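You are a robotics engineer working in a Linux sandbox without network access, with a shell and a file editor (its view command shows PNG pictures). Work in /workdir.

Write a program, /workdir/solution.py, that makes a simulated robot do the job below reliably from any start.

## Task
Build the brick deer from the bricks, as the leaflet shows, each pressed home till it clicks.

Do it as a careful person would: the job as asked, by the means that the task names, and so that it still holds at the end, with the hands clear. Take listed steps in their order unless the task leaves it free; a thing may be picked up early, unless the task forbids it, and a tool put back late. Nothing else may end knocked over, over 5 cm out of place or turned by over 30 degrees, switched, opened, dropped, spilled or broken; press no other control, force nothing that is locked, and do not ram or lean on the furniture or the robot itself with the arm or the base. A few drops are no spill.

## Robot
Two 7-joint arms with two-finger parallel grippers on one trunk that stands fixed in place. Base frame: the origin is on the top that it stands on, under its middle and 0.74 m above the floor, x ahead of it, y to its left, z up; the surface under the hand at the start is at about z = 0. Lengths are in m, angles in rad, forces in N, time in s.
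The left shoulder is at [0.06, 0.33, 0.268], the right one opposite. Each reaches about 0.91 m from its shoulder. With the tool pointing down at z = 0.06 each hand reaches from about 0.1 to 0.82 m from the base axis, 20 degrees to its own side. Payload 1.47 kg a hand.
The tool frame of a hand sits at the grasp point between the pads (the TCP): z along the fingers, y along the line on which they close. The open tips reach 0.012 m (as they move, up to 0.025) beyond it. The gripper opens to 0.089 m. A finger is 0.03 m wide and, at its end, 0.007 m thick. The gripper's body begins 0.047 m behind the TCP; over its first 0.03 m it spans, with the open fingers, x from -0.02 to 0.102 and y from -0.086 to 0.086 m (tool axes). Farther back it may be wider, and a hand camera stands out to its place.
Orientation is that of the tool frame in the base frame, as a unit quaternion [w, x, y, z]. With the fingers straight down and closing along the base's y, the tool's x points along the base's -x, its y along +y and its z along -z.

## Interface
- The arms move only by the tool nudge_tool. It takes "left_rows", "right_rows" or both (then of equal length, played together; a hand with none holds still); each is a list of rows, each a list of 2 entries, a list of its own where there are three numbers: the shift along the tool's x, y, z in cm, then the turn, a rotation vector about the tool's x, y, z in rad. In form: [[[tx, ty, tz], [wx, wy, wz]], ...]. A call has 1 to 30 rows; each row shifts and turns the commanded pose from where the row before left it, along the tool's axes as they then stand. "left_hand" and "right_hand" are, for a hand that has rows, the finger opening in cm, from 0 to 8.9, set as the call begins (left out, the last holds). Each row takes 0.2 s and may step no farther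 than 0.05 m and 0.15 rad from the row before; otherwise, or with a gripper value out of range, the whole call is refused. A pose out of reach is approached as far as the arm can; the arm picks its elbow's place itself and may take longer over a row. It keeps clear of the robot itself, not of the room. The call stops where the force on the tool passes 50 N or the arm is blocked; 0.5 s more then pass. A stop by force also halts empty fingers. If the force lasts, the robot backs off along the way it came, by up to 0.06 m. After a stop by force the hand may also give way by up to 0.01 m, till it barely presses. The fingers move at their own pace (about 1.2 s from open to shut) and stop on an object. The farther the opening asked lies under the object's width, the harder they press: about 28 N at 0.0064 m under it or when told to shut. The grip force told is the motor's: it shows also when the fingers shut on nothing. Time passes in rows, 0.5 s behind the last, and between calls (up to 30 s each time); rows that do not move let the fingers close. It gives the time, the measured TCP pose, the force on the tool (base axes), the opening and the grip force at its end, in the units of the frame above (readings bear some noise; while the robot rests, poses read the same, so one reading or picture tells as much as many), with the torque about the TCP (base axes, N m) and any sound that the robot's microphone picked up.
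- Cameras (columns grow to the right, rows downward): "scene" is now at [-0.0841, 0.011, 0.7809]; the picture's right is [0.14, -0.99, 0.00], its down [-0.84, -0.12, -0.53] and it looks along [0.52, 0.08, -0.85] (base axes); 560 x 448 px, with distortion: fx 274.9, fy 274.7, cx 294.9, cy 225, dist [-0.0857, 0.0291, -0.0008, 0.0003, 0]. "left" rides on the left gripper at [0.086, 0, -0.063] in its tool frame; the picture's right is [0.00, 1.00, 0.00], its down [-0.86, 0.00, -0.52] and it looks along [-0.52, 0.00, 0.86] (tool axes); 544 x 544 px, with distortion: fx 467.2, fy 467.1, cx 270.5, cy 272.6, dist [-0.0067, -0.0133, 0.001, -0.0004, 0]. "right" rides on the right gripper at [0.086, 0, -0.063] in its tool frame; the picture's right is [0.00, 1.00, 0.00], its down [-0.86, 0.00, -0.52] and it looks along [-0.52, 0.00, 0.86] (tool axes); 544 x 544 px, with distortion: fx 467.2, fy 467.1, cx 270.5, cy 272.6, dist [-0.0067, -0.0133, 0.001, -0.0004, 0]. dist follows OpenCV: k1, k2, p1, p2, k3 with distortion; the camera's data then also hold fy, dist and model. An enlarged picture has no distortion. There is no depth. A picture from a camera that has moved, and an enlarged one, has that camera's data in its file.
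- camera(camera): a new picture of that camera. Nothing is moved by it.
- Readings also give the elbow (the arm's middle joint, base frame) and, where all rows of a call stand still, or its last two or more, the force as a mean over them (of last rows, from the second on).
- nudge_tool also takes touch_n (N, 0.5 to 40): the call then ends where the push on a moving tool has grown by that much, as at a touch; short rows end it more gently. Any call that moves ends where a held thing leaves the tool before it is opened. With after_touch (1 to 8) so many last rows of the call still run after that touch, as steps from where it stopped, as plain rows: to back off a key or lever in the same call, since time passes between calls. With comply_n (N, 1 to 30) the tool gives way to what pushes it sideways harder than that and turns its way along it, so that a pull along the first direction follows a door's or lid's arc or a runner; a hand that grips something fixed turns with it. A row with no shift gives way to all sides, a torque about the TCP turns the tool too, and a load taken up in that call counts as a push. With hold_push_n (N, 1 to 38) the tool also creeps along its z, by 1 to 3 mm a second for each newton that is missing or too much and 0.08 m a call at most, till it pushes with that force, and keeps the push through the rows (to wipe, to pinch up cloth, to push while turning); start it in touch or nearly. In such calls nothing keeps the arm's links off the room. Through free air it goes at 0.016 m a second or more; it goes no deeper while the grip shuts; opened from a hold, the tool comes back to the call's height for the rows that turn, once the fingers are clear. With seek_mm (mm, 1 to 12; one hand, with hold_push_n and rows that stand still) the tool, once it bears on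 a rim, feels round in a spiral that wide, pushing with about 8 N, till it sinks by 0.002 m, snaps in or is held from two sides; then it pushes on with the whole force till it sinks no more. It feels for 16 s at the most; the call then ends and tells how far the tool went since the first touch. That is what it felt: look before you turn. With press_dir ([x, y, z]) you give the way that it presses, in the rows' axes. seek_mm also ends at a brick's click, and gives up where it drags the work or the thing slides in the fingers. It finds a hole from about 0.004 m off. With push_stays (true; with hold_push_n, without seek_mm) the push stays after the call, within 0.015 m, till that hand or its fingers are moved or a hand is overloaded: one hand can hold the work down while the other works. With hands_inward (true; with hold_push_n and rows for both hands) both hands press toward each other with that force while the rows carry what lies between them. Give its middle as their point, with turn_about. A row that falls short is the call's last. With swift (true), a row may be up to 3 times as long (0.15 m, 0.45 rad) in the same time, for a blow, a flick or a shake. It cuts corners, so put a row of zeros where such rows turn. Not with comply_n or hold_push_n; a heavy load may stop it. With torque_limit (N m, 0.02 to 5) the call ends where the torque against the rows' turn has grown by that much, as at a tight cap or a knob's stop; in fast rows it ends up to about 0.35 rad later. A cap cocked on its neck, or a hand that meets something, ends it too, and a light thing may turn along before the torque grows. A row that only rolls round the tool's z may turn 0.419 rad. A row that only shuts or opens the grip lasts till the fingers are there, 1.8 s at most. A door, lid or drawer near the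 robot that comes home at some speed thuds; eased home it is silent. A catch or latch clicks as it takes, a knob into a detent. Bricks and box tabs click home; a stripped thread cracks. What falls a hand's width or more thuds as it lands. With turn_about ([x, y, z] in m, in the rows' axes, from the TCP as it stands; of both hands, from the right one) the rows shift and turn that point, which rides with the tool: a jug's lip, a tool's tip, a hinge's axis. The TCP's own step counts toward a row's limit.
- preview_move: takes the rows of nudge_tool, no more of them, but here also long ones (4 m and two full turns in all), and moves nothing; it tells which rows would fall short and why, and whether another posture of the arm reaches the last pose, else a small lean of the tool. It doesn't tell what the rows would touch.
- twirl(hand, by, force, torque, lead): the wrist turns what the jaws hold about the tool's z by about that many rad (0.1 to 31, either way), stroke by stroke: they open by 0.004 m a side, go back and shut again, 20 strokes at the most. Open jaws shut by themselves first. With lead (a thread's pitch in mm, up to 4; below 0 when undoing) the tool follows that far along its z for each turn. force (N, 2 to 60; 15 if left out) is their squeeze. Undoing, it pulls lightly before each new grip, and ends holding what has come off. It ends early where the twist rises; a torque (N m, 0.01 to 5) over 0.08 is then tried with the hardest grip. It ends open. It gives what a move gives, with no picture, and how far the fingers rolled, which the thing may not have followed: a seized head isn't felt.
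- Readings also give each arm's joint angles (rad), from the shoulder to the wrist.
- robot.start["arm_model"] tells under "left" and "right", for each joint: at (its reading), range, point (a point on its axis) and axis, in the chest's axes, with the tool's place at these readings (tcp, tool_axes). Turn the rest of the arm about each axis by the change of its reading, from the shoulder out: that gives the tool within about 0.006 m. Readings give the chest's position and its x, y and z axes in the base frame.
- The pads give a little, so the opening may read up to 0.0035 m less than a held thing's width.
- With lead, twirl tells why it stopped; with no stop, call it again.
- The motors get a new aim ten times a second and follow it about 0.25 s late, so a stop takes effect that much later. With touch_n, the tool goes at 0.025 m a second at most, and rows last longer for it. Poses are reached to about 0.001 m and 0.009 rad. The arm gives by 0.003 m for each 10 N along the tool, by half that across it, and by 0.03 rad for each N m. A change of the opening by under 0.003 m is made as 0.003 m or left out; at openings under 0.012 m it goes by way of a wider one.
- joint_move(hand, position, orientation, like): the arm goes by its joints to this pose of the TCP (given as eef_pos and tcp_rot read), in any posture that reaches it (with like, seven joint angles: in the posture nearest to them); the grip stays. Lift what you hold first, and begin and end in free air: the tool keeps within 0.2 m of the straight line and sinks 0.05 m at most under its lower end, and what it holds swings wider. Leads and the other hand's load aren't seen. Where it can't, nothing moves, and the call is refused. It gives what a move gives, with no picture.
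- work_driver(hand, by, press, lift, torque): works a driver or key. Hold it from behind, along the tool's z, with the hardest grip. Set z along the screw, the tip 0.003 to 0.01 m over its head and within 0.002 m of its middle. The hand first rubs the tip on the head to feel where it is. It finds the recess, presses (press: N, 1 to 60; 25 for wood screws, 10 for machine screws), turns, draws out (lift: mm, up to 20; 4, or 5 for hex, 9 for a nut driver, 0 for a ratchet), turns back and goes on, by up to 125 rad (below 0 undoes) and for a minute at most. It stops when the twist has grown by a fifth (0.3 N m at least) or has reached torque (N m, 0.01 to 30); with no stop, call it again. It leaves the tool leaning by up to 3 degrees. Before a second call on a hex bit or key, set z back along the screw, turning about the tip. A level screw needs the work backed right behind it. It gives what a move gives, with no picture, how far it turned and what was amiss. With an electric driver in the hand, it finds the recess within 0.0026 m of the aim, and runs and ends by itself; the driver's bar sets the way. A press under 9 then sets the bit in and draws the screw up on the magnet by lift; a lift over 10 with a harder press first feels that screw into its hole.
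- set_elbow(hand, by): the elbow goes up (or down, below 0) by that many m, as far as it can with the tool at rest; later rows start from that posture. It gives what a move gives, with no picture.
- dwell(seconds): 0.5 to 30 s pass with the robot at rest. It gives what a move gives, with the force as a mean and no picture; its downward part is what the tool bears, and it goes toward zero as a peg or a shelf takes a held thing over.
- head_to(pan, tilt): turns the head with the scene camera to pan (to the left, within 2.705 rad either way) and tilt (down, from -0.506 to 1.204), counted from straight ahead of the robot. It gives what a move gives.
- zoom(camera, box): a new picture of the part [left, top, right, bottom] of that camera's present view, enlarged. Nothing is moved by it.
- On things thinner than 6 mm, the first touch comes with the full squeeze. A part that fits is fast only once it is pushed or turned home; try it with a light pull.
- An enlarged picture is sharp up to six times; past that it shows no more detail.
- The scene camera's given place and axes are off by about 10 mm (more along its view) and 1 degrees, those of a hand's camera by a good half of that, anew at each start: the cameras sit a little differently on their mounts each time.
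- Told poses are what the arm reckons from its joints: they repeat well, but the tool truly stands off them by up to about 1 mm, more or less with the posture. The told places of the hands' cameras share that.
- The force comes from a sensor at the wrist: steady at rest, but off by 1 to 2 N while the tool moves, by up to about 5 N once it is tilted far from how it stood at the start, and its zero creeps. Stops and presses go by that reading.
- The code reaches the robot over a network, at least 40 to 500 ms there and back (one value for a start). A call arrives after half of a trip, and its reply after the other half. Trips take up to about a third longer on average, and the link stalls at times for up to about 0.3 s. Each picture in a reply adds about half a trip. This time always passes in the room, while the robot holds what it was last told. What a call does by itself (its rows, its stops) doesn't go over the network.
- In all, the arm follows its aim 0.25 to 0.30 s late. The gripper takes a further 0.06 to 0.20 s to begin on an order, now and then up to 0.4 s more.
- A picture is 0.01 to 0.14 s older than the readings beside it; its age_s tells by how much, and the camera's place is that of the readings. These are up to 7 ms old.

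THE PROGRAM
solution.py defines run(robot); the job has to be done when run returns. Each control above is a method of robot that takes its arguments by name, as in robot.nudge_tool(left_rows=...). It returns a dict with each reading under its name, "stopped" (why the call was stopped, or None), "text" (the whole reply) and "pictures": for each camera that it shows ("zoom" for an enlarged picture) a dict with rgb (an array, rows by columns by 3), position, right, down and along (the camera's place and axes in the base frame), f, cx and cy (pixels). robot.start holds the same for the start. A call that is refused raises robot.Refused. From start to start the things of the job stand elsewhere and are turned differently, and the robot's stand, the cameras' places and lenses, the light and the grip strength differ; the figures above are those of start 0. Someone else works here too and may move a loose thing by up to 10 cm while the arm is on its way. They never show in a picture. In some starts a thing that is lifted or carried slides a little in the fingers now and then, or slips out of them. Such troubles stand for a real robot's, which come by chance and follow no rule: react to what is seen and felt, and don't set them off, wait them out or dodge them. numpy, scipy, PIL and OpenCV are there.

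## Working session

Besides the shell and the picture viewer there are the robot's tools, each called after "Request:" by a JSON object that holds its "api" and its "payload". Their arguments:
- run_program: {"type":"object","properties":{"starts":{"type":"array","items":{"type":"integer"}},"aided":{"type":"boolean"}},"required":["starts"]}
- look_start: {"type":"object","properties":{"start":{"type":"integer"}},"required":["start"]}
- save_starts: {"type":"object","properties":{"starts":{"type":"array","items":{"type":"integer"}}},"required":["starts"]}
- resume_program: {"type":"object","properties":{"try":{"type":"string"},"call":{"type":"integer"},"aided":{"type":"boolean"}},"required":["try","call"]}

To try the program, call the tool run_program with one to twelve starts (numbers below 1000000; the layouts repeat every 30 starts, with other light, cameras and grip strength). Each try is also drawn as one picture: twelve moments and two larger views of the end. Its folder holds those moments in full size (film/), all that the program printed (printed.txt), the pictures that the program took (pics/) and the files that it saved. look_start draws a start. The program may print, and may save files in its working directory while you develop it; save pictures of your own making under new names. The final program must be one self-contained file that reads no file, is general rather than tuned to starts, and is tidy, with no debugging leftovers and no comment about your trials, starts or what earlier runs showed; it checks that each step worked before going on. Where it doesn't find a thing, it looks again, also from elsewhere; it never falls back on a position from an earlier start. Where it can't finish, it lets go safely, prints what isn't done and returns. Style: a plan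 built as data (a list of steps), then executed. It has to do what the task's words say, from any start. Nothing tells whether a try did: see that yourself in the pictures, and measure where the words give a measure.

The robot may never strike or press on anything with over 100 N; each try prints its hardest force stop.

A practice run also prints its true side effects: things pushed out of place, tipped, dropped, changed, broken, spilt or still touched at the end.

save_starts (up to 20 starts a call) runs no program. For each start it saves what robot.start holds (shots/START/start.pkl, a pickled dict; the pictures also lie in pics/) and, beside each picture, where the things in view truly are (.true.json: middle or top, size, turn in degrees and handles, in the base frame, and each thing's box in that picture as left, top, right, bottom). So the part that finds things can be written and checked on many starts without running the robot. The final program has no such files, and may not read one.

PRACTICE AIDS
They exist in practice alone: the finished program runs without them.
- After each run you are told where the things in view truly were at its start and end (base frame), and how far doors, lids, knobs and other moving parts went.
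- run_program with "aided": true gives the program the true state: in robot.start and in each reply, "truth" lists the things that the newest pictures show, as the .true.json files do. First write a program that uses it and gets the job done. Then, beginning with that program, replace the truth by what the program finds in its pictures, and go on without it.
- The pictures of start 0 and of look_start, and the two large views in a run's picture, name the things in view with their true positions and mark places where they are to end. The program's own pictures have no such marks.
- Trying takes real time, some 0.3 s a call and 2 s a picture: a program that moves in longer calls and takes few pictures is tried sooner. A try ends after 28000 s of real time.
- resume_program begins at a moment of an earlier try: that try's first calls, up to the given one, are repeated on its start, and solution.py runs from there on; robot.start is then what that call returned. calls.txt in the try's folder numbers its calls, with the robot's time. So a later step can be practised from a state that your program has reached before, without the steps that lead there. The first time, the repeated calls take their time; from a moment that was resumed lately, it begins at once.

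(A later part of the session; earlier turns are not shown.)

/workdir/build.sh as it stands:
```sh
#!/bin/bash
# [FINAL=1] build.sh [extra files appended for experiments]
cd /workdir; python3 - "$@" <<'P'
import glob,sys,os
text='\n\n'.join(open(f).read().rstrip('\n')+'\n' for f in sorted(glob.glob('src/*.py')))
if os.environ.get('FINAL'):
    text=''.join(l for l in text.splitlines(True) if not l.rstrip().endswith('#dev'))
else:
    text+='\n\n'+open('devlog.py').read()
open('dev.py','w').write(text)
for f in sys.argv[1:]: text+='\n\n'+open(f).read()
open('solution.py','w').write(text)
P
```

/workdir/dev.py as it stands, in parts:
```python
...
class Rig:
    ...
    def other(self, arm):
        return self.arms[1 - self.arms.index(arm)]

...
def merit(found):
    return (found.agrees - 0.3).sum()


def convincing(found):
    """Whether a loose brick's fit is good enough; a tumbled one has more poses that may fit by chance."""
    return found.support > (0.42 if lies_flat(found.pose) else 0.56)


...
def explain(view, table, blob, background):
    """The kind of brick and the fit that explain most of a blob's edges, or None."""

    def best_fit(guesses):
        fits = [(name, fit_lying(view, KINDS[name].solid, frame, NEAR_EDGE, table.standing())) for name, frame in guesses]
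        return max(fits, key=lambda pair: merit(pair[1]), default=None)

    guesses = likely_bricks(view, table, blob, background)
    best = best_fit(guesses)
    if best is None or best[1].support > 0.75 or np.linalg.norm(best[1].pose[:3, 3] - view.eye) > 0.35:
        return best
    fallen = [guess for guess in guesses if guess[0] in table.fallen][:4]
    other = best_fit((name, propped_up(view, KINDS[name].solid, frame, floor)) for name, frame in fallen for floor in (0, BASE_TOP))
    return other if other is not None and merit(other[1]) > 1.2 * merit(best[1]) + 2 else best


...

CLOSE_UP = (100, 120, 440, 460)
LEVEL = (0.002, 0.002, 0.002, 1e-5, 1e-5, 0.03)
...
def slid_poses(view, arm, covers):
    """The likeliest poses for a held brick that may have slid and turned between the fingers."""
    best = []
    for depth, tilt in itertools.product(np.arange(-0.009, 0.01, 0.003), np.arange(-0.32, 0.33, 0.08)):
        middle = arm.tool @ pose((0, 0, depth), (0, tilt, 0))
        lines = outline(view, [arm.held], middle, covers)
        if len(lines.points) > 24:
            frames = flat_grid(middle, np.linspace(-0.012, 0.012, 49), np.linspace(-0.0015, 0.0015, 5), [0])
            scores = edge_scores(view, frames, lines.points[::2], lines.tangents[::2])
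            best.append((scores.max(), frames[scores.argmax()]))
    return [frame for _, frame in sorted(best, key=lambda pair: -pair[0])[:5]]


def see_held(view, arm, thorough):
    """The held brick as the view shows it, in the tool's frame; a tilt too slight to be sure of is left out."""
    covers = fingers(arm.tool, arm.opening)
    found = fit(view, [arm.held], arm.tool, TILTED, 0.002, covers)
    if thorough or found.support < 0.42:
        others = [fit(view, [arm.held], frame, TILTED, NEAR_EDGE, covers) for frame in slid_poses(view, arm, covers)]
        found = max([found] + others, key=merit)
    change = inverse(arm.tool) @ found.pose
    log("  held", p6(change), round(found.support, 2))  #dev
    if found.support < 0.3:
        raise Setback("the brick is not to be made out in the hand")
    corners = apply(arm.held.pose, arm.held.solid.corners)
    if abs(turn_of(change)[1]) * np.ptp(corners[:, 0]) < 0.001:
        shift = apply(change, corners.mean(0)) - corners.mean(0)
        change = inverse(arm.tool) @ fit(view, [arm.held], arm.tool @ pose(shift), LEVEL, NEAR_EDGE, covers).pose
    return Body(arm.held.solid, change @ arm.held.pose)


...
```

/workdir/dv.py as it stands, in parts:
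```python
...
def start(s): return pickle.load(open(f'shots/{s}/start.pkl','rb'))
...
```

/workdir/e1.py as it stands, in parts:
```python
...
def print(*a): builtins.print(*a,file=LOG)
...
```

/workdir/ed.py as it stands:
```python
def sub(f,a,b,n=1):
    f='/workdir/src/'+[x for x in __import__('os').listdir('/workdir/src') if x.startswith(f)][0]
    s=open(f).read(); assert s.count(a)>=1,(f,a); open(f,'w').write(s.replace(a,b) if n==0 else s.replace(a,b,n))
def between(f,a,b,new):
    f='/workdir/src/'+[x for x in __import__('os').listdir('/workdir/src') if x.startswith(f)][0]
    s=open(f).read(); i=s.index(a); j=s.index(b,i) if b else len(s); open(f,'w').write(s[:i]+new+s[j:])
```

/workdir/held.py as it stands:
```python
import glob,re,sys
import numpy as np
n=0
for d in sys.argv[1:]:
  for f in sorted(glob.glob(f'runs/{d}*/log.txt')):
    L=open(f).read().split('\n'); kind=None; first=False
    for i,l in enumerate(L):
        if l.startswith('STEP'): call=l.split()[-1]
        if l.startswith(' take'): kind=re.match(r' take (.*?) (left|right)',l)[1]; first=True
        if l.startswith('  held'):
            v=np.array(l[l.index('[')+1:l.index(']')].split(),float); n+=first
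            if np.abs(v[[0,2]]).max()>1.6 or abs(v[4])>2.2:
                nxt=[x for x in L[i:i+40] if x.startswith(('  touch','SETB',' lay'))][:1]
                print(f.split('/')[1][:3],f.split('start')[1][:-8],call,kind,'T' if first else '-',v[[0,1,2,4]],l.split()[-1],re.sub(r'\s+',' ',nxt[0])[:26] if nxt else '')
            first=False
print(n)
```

```bash
cd /workdir; python3 - <<'P'
from ed import *
sub('80','CLOSE_UP = (100, 120, 440, 460)','CLOSE_UP = (100, 160, 440, 500)')
sub('80','np.arange(-0.009, 0.01, 0.003)','np.arange(-0.003, 0.013, 0.003)')
sub('80','''        found = max([found] + others, key=merit)
''','''        found = max([found] + [other for other in others if clearly_better(other, found)], key=merit)
''')
sub('55','''def convincing(''','''def clearly_better(other, found):
    return merit(other) > merit(found) + 0.15 * abs(merit(found)) + 2


def convincing(''')
sub('55','merit(other[1]) > 1.2 * merit(best[1]) + 2','clearly_better(other[1], best[1])')
P
./build.sh; sed -n "/STEP right antler's top/,/STEP left/p" runs/026_start8/log.txt | grep -v "travel\|  at \|BIAS" | sed 's/  */ /g' | cut -c1-100 | head -70
```

```text
STEP right antler's top call 690
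 take beige 1x4 plate left [ 181.38 -177.34 -0.04 0. 0. 102.73] (0, 0, -1) to None lean -0.0 0.016 0
 survey left 1 0 known 2 green 0.0
 moved by [-0.19 -0.03 -0.03] from survey [0.22 0.07 0. ]
 gripped 0.0156 [-0.49 0.15 0.39 0.38 0.29 0.07] [-0.1 -0.1 -0.4]
 held [ 1.24 0.09 -0.12 -0.03 0.39 0.15] 0.77
 survey left 1 0 known 1 green 0.0
 seat [ 0.25 1.09 0.12 -0.24] 0.84
 held [-0.4 0.25 -0.23 -0.03 0.49 0.15] 0.74
 seat [-0.1 -0.12 0.07 -0.13] 0.75
 HEARD 710 nudge_tool None ['heard: click']
 touch 3.96 [-0.29 2.61] [ 0.3 -0.4 1.7]
 held [-0.2 -0.81 -0.08 0.02 0.02 0.73] 0.69
 seat [-0.1 0.28 -0.2 0.05] 0.66
 settle 0.1 [ 0.67 0.35 -1. ]
 touch 4.15 [ 0.32 -0.2 ] [0. 0.1 2.1]
 press [0. 0.1 2.1] [0. 0. 0. 0. 0. 0.] 5
 press [-0.2 -0.4 4.6] [ 0.4 0.04 -0.1 -0.02 0.49 0.49] 5
 held [-0.04 0.16 0.3 0.01 0.03 0.04] 0.68
 seat [-0.72 0.11 -0.65 0.07] 0.69
 settle 0.43 [ 0.72 0.3 -0.99]
 touch 4.15 [-0.16 0.47] [0.8 0. 2.7]
 press [0.8 0. 2.7] [0. 0. 0. 0. 0. 0.] 5
 press [ 1.7 -0.1 4.1] [ 0.13 -0.29 0. -0.15 -0.17 -0.09] 5
 held [ 0.59 -0.56 -0.28 0.01 -0. 0. ] 0.69
 seat [-0.13 -0.16 0.26 -0.14] 0.7
 settle 0.04 [ 0.67 0.27 -1. ]
 touch 4.05 [0.88 0.47] [-0.4 0.5 2.4]
 press [-0.4 0.5 2.4] [0. 0. 0. 0. 0. 0.] 5
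 press [ 0.8 -0.5 3.6] [ 0.04 -0.4 -0.1 -0.02 0.32 0.49] 5
 press [-0.3 -0.6 5.5] [ 0.01 -0.1 0. -0.02 0.32 0.49] 5
 held [-0.28 0.28 -0.1 0.01 0.02 -0.04] 0.69
 seat [ 0.2 0.04 -0.04 0.14] 0.69
 settle 0.13 [ 0.68 0.35 -0.99]
 touch 4.05 [-1.19 0.7 ] [-0.6 1.4 4.3]
 press [-0.6 1.4 4.3] [0. 0. 0. 0. 0. 0.] 5
 held [ 0.08 0.96 -0.01 -0.03 0.22 -0.66] 0.75
 seat [-0.38 -0.45 -0.35 -0.05] 0.68
 settle 0.2 [ 0.66 0.34 -1. ]
 touch 3.85 [-0.01 0.75] [-0.7 1.1 4.3]
 press [-0.7 1.1 4.3] [0. 0. 0. 0. 0. 0.] 5
 held [ 0.06 -0.3 -0.26 -0.03 0.32 -0.05] 0.78
 seat [-0.19 0.33 -0.17 0.26] 0.69
 settle 0.26 [ 0.68 0.35 -1. ]
 touch 2.45 [-0.05 -0.21] [ 0.1 -0.4 2.9]
 press [ 0.1 -0.4 2.9] [0. 0. 0. 0. 0. 0.] 10.0
 press [ 1.5 -1.1 3.5] [ 0.22 -0.28 0. -0.15 -0.17 -0.16] 10.0
 press [ 1.3 -0.7 3.8] [ 0.25 -0.68 1.2 0.24 0.09 -0.16] 10.0
 HEARD 763 nudge_tool None ['heard: click']
 press [-0.6 -0.6 4.7] [ 1.58 -1.07 2.91 0.31 0.34 -0.16] 0
 ease [ 0.2 -0.3 0.6] -0.45 True
 held [ 0.54 0.17 -0.36 -0.03 0.31 0.05] 0.75
 seat [ 0.93 0.17 -0.01 0.42] 0.73
 survey left 1 0 known 1 green 0.0
 seat [ 0.86 0.34 -0.03 0.42] 0.83
 confirm 206 0.86
STEP left antler's top call 769
```

```bash
cd /workdir; sed -n "/STEP right antler's stem/,/STEP left/p" runs/026_start10/log.txt | grep -v "travel\|  at \|BIAS" | sed 's/  */ /g' | cut -c1-100 | head -60
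```

```text
STEP right antler's stem call 546
 take beige 1x2 right [307.37 98.86 -0.07 0.01 0.01 114.72] (0, 0, -1) to None lean -0.0 0.032 0.0
 survey right 1 0 known 3 green 0.0
 moved by [-0.46 -0.03 -0. ] from survey [-0.07 -0.43 -0.34]
 gripped 0.0315 [-0.04 0.33 0.01 0. 0. 0.03] [0.4 0.1 0.3]
 held [-1.69 -0.33 0.73 0.01 0.53 0.11] 0.84
 survey right 0 1 known 2 green 0.0
 seat [-0.16 -0.61 0.69 0.03] 0.76
 held [-0.58 0.13 0.12 0. 0.41 0.15] 0.79
 seat [-0.09 -0.27 -0.27 -0.06] 0.77
 touch 3.03 [-0.13 2.64] [-0.6 0. 2.7]
 held [ 0.01 -0.12 0. 0.01 0.35 -0.02] 0.81
 seat [-0.03 0.14 -0.13 0.06] 0.77
 settle -0.74 [ 0.6 0. -1. ]
 touch 4.25 [0.39 0.41] [-0.6 -0.1 2.6]
 press [-0.6 -0.1 2.6] [0. 0. 0. 0. 0. 0.] 5
 press [-0.5 -0.7 5.2] [0. 0. 0. 0.16 0.02 0.09] 5
 held [-0.25 0.01 0.29 0.01 0.26 -0.03] 0.81
 seat [ 0.2 0.32 0.79 -0.05] 0.76
 settle -0.87 [ 0.6 -0.02 -1. ]
 touch 4.05 [0.4 0.29] [-1. -0.5 4.1]
 press [-1. -0.5 4.1] [0. 0. 0. 0. 0. 0.] 5
 held [-0.01 -0.13 0.06 0.01 0.23 0.05] 0.81
 seat [-0.09 0.58 0.77 0.01] 0.77
 settle -0.7 [ 0.59 -0.02 -1. ]
 touch 3.95 [0.48 0.36] [ 0. -0.1 2.3]
 press [ 0. -0.1 2.3] [0. 0. 0. 0. 0. 0.] 5
 press [ 1.1 -0.1 3.7] [-0.08 -0.12 0. -0.25 0.05 -0. ] 5
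 press [0.2 0.9 4.8] [-0.51 -0.01 0.2 -0.09 0.07 -0. ] 10.0
 press [ 1.2 -0.4 6.5] [-0.52 -0.93 0.1 -0.16 -0.02 0.09] 5
 held [ 0.05 -0.18 0.15 0.01 0.25 -0.06] 0.83
 seat [0.91 0.69 0.7 0.09] 0.77
 settle -0.74 [ 0.6 -0.03 -1. ]
 touch 3.05 [-0.65 -0.27] [-0.6 -0.5 2.3]
 press [-0.6 -0.5 2.3] [0. 0. 0. 0. 0. 0.] 10.0
 press [0.9 0. 3.6] [-0.23 -0.35 0.4 -0.18 0.14 -0. ] 10.0
 press [ 0.9 -0.2 3.4] [-0.41 -1.4 2.31 -0.02 0.16 -0. ] 10.0
 press [ 0.9 -0.1 4.6] [-0.41 -1.4 2.81 -0.02 0.16 -0. ] 10.0
 press [1. 1.1 6.1] [-0.42 -0.89 3.11 0.23 0.11 -0. ] 10.0
 press [-0.2 0.8 8.1] [-0.42 -0.89 3.11 0.23 0.11 -0. ] 10.0
 press [-1.1 -1.2 10.4] [-0.32 -0.87 3.11 0.16 0.02 -0. ] 10.0
 HEARD 602 nudge_tool None ['heard: click']
 ease [0.3 0.2 0.2] -0.15 True
 held [-0.73 -0.04 0.11 0.01 0.23 -0.05] 0.84
 seat [-0.34 -0.15 0.73 0.01] 0.78
 survey right 0 2 known 2 green 0.0
 seat [ 1.26 -0.02 0.94 0.03] 0.83
 confirm 119 0.89
STEP left antler's stem call 607
```

```bash
cd /workdir; sed -n "/STEP brow/,/STEP right/p" runs/026_start13/log.txt | sed 's/  */ /g' | cut -c1-170 | head -22; grep -c REFUSED runs/026*/log.txt | tr '\n' ' '; sed -n '1,/^class Space/p' src/40_arms.py
```

```text
STEP brow call 476
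 travel left 1 0.02 [0.0305 0.031 ]
 survey left 0 2 known 4 green 0.0
 travel left 1 0.0 [0.05 0.05]
 survey left 1 3 known 4 green 0.0
 travel left 1 0.01 [0.05 0.05]
 survey left 2 2 known 4 green 0.0
 travel left 1 0.03 [0.05 0.05]
 travel right 1 0.02 [0.0367 0.0369]
 survey right 1 2 known 4 green 0.0
 travel right 1 0.02 [0.0343 0.0355]
 travel left 2 0.04 [0.0204 0.0221]
 survey left 0 0 known 4 green 0.0
 travel left 1 0.03 [0.0312 0.0307]
 survey left 0 1 known 4 green 0.0
 travel left 2 0.01 [0.05 0.05]
 travel right 1 0.16 [0.0307 0.0334]
 survey right 1 2 known 4 green 0.0
 travel right 1 0.02 [0.0335 0.0355]
REFUSED [ 0.773 -0.176 0.496 1.276 0.037 1.881 1.606] [ 1.4877 0.4068 0. 1.2669 -0.2006 1.4536 1.5097] [ 0.1562 -0.2569 0.317 ]
REFUSED [ 1.134 0.112 0.342 1.389 -0.08 1.518 1.707] [ 1.4877 0.4068 0. 1.2669 -0.2006 1.4536 1.5097] [ 0.1562 -0.2569 0.317 ]
REFUSED [ 1.15 0.173 0.353 1.196 -0.106 1.651 1.717] [ 1.4877 0.4068 0. 1.2669 -0.2006 1.4536 1.5097] [ 0.1562 -0.2569 0.317 ]
runs/026_start0/log.txt:0 runs/026_start10/log.txt:0 runs/026_start13/log.txt:6 runs/026_start17/log.txt:0 runs/026_start22/log.txt:1 runs/026_start29/log.txt:1 runs/026_start3/log.txt:2 runs/026_start8/log.txt:0 # ---------------------------------------------------------------- the arms

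# Balls that cover an upright arm: link, then x, y (towards the other arm) and z from the shoulder, and radius.
LINK_BALLS = np.array([
    (0, 0, 0, -0.265, 0.06), (0, 0, 0, -0.2, 0.05), (0, 0, 0, -0.14, 0.05), (0, 0, 0, -0.07, 0.05),
    (0, 0, 0, 0, 0.055), (1, 0, 0.075, 0, 0.052), (1, 0, 0.08, 0.06, 0.048), (1, 0, 0.075, 0.135, 0.05),
    (1, 0, 0, 0.135, 0.052), (1, 0, 0, 0.19, 0.048), (2, 0.02, 0, 0.245, 0.05), (2, 0.0525, 0, 0.293, 0.052),
    (3, 0.0525, -0.072, 0.293, 0.048), (3, 0.015, -0.072, 0.345, 0.045), (3, -0.025, -0.07, 0.4, 0.047),
    (3, -0.025, 0, 0.41, 0.045), (3, -0.025, 0, 0.47, 0.042), (4, -0.025, -0.005, 0.52, 0.042),
    (4, -0.025, -0.045, 0.575, 0.038), (4, -0.025, -0.055, 0.6355, 0.04), (5, -0.025, 0, 0.6355, 0.043),
    (5, -0.065, 0, 0.635, 0.043), (5, -0.101, 0, 0.63, 0.045), (5, -0.101, 0, 0.69, 0.042)])
TRUNK_BALLS = slice(0, 10)
OUTER_BALLS = slice(19, None)
SWIVELS = (0.0, -0.35, 0.35, -0.7, 0.7, -1.1, 1.1)
WRIST_REACH = 0.725
BENT_WRIST = 0.4
JOINT_STIFFNESS = np.array((1500, 1500, 1000, 1000, 1000, 800, 800))
PARKED = (-0.04, -0.42, 0.3, 1.28, 0.14, 2.2)


def downward(point, yaw, lean=0.0):
    """A tool pose with the fingers down and the camera towards yaw; lean tips the fingers to the camera's side."""
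    return flat(point[0], point[1], yaw, point[2]) @ pose(turn=(np.pi, 0, 0)) @ pose(turn=(0, lean, 0))


def hand_balls(opening):
    """Balls (x, y, z, radius in the tool frame) that cover the gripper, its fingers and its camera."""
    half, tip = opening / 2, finger_reach(opening)
    balls = [(0, 0, -0.14, 0.042), (0.086, 0, -0.066, 0.022), (0.07, 0, -0.095, 0.016), (0.05, 0, -0.125, 0.016)]
    for side in (-1, 1):
        balls += [(0, side * 0.018, -0.1, 0.04), (0, side * 0.02, -0.066, 0.024),
                  (0, side * (half + 0.022), tip - 0.07, 0.022), (0, side * (half + 0.014), tip - 0.048, 0.016),
                  (0, side * (half + 0.008), tip - 0.03, 0.008), (0, side * (half + 0.007), tip - 0.019, 0.007)]
        balls += [(x, side * (half + 0.004), tip - back, 0.004)
                  for x in (-0.011, -0.004, 0.004, 0.011) for back in (0.004, 0.012, 0.022)]
    return np.array(balls)


def solid_balls(body):
    """Balls that fill a brick."""
    radius = min(body.solid.size.min(), PITCH) / 2
    spans = [np.linspace(low + radius, high - radius, int(round((high - low) / PITCH + 0.1)) or 1)
             for low, high in zip(body.solid.low, body.solid.high)]
    centres = apply(body.pose, list(itertools.product(*spans)))
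    return np.c_[centres, np.full(len(centres), radius + 0.003)]


class Arm:
    """Kinematics of one arm, for many postures at once, and what is known of its state."""

    def __init__(self, name, start):
        model, chest = start["arm_model"][name], np.array(start["chest position"])
        self.name = name
        self.side = 1 if name == "left" else -1
        self.axes, self.points = unit(np.array(model["axis"])), np.array(model["point"]) + chest
        upright = self.frames(-np.array([model["at"]]))[0]
        self.axes = np.einsum("nij,nj->ni", upright[:, :3, :3], self.axes)
        self.points = np.einsum("nij,nj->ni", upright[:, :3, :3], self.points) + upright[:, :3, 3]
        tool = pose(np.array(model["tcp"]) + chest)
        tool[:3, :3] = Rotation.from_matrix(np.transpose(model["tool_axes"])).as_matrix()
        self.tip = upright[-1] @ tool
        self.shoulder = self.points[0]
        self.limits = np.array(model["range"]) + np.outer((0.08, 0.08, 0.08, 0.05, 0.08, 0.08, 0.15), (1, -1))
        self.limits[3, 0] = 0.56
        self.read(start)
        self.lens = start["pictures"][name]
        self.mount = inverse(self.tool) @ told_pose(self.lens)
        self.correction = np.eye(4)
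        self.tint = np.ones(3)
        self.ordered = np.zeros(6)
        self.held = None
        self.unrest = 0.0

    def read(self, reply):
        w, x, y, z = reply[self.name + "_tcp_rot"]
        self.tool = pose(reply[self.name + "_eef_pos"], Rotation.from_quat((x, y, z, w)).as_rotvec())
        self.joints = np.array(reply[self.name + "_joint angles"])
        self.opening = float(np.clip(reply[self.name + "_gripper_width"], 0, 0.089))
        self.force = np.array(reply[self.name + "_wrist_force"])

    def lead(self):
        """How far the small shifts that were ordered have run ahead of the tool, but for a constant."""
        return self.ordered - np.r_[self.tool[:3, 3], 0, 0, 0]

    def frames(self, joints):
        result = np.zeros((len(joints), 7, 4, 4))
        result[..., 3, 3] = 1
        skew = np.cross(np.eye(3)[None], self.axes[:, None])
        sine, cosine = np.sin(joints)[..., None, None], np.cos(joints)[..., None, None]
        result[..., :3, :3] = np.eye(3) + sine * skew + (1 - cosine) * (skew @ skew)
        result[..., :3, 3] = self.points - np.einsum("nkij,kj->nki", result[..., :3, :3], self.points)
        for i in range(1, 7):
            result[:, i] = result[:, i - 1] @ result[:, i]
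        return result

    def tools(self, joints):
        return self.frames(joints)[:, -1] @ self.tip

    def rates(self, frames):
        """How the tool shifts and turns with each joint."""
        axes = np.einsum("nkij,kj->nki", frames[..., :3, :3], self.axes)
        points = np.einsum("nkij,kj->nki", frames[..., :3, :3], self.points) + frames[..., :3, 3]
        return np.concatenate([np.cross(axes, (frames[:, -1:] @ self.tip)[..., :3, 3] - points), axes], 2)

    def give(self, force):
        """The shift and turn by which the tool gives way to a force."""
        rates = self.rates(self.frames(self.joints[None]))[0]
        return (rates[:, :3] @ force / JOINT_STIFFNESS) @ rates

    def converge(self, joints, goals, rounds, keep_swivel=False):
        """Steps towards the goals with the least joint motion, as the robot does; also tells which arrived."""
        for count in range(rounds + 1):
            frames = self.frames(joints)
            tools = frames[:, -1] @ self.tip
            twist = goals[:, :3, :3] @ tools[:, :3, :3].transpose(0, 2, 1)
            error = np.c_[goals[:, :3, 3] - tools[:, :3, 3], 0.3 * turn_of(twist)]
            remaining = np.abs(error).max(1)
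            if count == rounds or remaining.max() < 1e-5:
                break
            rates = self.rates(frames) * (1, 1, 1, 0.3, 0.3, 0.3)
            if keep_swivel:
                rates[:, 2] = 0
            damping = (1e-6 + 0.02 * np.minimum(remaining, 0.1))[:, None, None] * np.eye(6)
            step = (rates @ np.linalg.solve(rates.transpose(0, 2, 1) @ rates + damping, error[..., None]))[..., 0]
            joints = joints + step * np.minimum(1, 0.5 / np.maximum(np.abs(step).max(1, keepdims=True), 1e-9))
            joints[:, :6] = np.clip(joints[:, :6], *self.limits[:6].T)
        return joints, (remaining < 3e-4) & (np.abs(joints[:, 6]) < self.limits[6, 1])

    def wrists(self, goals):
        return goals[:, :3, 3] - 0.247 * goals[:, :3, 2] - self.shoulder

    def postures(self, goals, swivels=SWIVELS):
        """Elbow-up postures that reach the goals, and the goal that each belongs to."""
        goals = np.array(goals).reshape(-1, 4, 4)
        wrists = self.wrists(goals)
        which = np.repeat(np.flatnonzero(np.linalg.norm(wrists, axis=1) < WRIST_REACH), len(swivels))
        if not len(which):
            return np.zeros((0, 7)), which
        joints = np.tile((0.0, 0.1, 0.0, 1.9, 0.0, 1.0, 0.0), (len(which), 1))
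        joints[:, 2] = np.resize(swivels, len(which))
        joints[:, 0] = np.arctan2(wrists[which, 1], wrists[which, 0]) * self.axes[0, 2] - joints[:, 2]
        rest = self.tools(joints)[:, :3, :3].transpose(0, 2, 1) @ goals[which, :3, :3]
        joints[:, 6] = np.arctan2(rest[:, 1, 0] - rest[:, 0, 1], rest[:, 0, 0] + rest[:, 1, 1]) * self.axes[6, 2]
        joints, _ = self.converge(joints, goals[which], 22, True)
        joints[:, 6] = (joints[:, 6] + np.pi) % (2 * np.pi) - np.pi
        joints, arrived = self.converge(joints, goals[which], 0, True)
        return joints[arrived], which[arrived]

    def balls(self, joints, opening, held=None):
        """Centres (postures x balls x 3) and radii of the balls that cover the arm and what it holds."""
        frames = self.frames(joints)
        links = frames[:, LINK_BALLS[:, 0].astype(int)]
        upright = self.shoulder + LINK_BALLS[:, 1:4] * (1, -self.side, 1)
        arm = np.einsum("nkij,kj->nki", links[..., :3, :3], upright) + links[..., :3, 3]
        local = hand_balls(opening) if held is None else np.vstack([hand_balls(opening), solid_balls(held)])
        tools = frames[:, -1] @ self.tip
        hand = local[:, :3] @ tools[:, :3, :3].transpose(0, 2, 1) + tools[:, None, :3, 3]
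        return np.concatenate([arm, hand], 1), np.r_[LINK_BALLS[:, 4], local[:, 3]]

    def parked(self):
        return np.r_[PARKED, np.clip(self.joints[6], *self.limits[6])]

    def cover(self, joints, margin):
        centres, radii = self.balls(joints[None], self.opening, self.held)
        return np.c_[centres[0], radii + margin]

    def camera(self, tool):
        return Camera(self.lens, tool @ self.mount @ self.correction)

    def facing(self, target, distance, yaw, lean):
        """A tool pose from which the hand's camera has the target in the middle of its picture."""
        tool = downward((0, 0, 0), yaw, lean)
        return pose(target - apply(tool @ self.mount, (0, 0, distance))) @ tool

    def strain(self, joints):
        """How awkward postures are: swivelled, with a straight wrist, or near the end of a joint's range.

        After setbacks chance has a share in it, so that the same choice is not made over and over.
        """
        spare = np.minimum(joints - self.limits[:, 0], self.limits[:, 1] - joints)
        return (0.3 * np.abs(joints[:, 2]) + 4 * np.maximum(0.3 - spare, 0).sum(1)
                + 3 * np.maximum(BENT_WRIST - joints[:, 5], 0) + self.unrest * CHANCE.random(len(joints)))

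    def effort(self, first, second):
        return np.linalg.norm((second - first) * (1.5, 1.5, 1, 1, 0.6, 0.6, 0.4), axis=-1)


# ---------------------------------------------------------------- keeping clear of things

Box = namedtuple("Box", "pose half margin")

ROOM_LOW, ROOM_HIGH = np.array((-0.36, -0.85, -1.0)), np.array((1.1, 0.85, 0.95))
TRAVEL_CLEARANCE = 0.008


def box_around(body, margin=0.001):
    return Box(body.pose @ pose(body.solid.middle), np.ptp(body.solid.hull, axis=0) / 2, margin)


# The head's post: a round foot, a bracket on it, and a pole that leans back up to the head.
FOOT = Body(Solid(0.054 * circle(12)[:, :2], 0.066, spacing=0.05), pose((0, 0, 0.033), (np.pi / 2, 0, 0)))
BRACKET = Body(block(0.19, 0.058, 0.022, spacing=0.03), pose((-0.016, 0, 0.089)))
POST_BOXES = [Box(np.eye(4), (0, 0, 0.045), 0.054), box_around(BRACKET, 0.003)]
POLE = np.vstack([(0, 0, 0.075, 0.036), np.linspace((0, 0, 0.107, 0.03), (-0.165, 0, 0.7, 0.03), 24), (-0.13, 0, 0.8, 0.14)])


def box_distance(box, points):
    beyond = np.abs(apply(inverse(box.pose), points)) - box.half
    return np.linalg.norm(np.maximum(beyond, 0), axis=-1) + np.minimum(beyond.max(-1), 0) - box.margin


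class Space:
```

```bash
cd /workdir; ./build.sh e_slip.py; python3 -c "
import solution"; python3 - <<'P'
from dv import *
print([(s,start(s)['head pan, tilt'][0]) for s in (0,29,22,3,4,5,6,7)])
P
```

```text
[(0, 0.143), (29, -0.108), (22, 0.286), (3, -0.005), (4, -0.056), (5, -0.08), (6, -0.101), (7, -0.038)]
```

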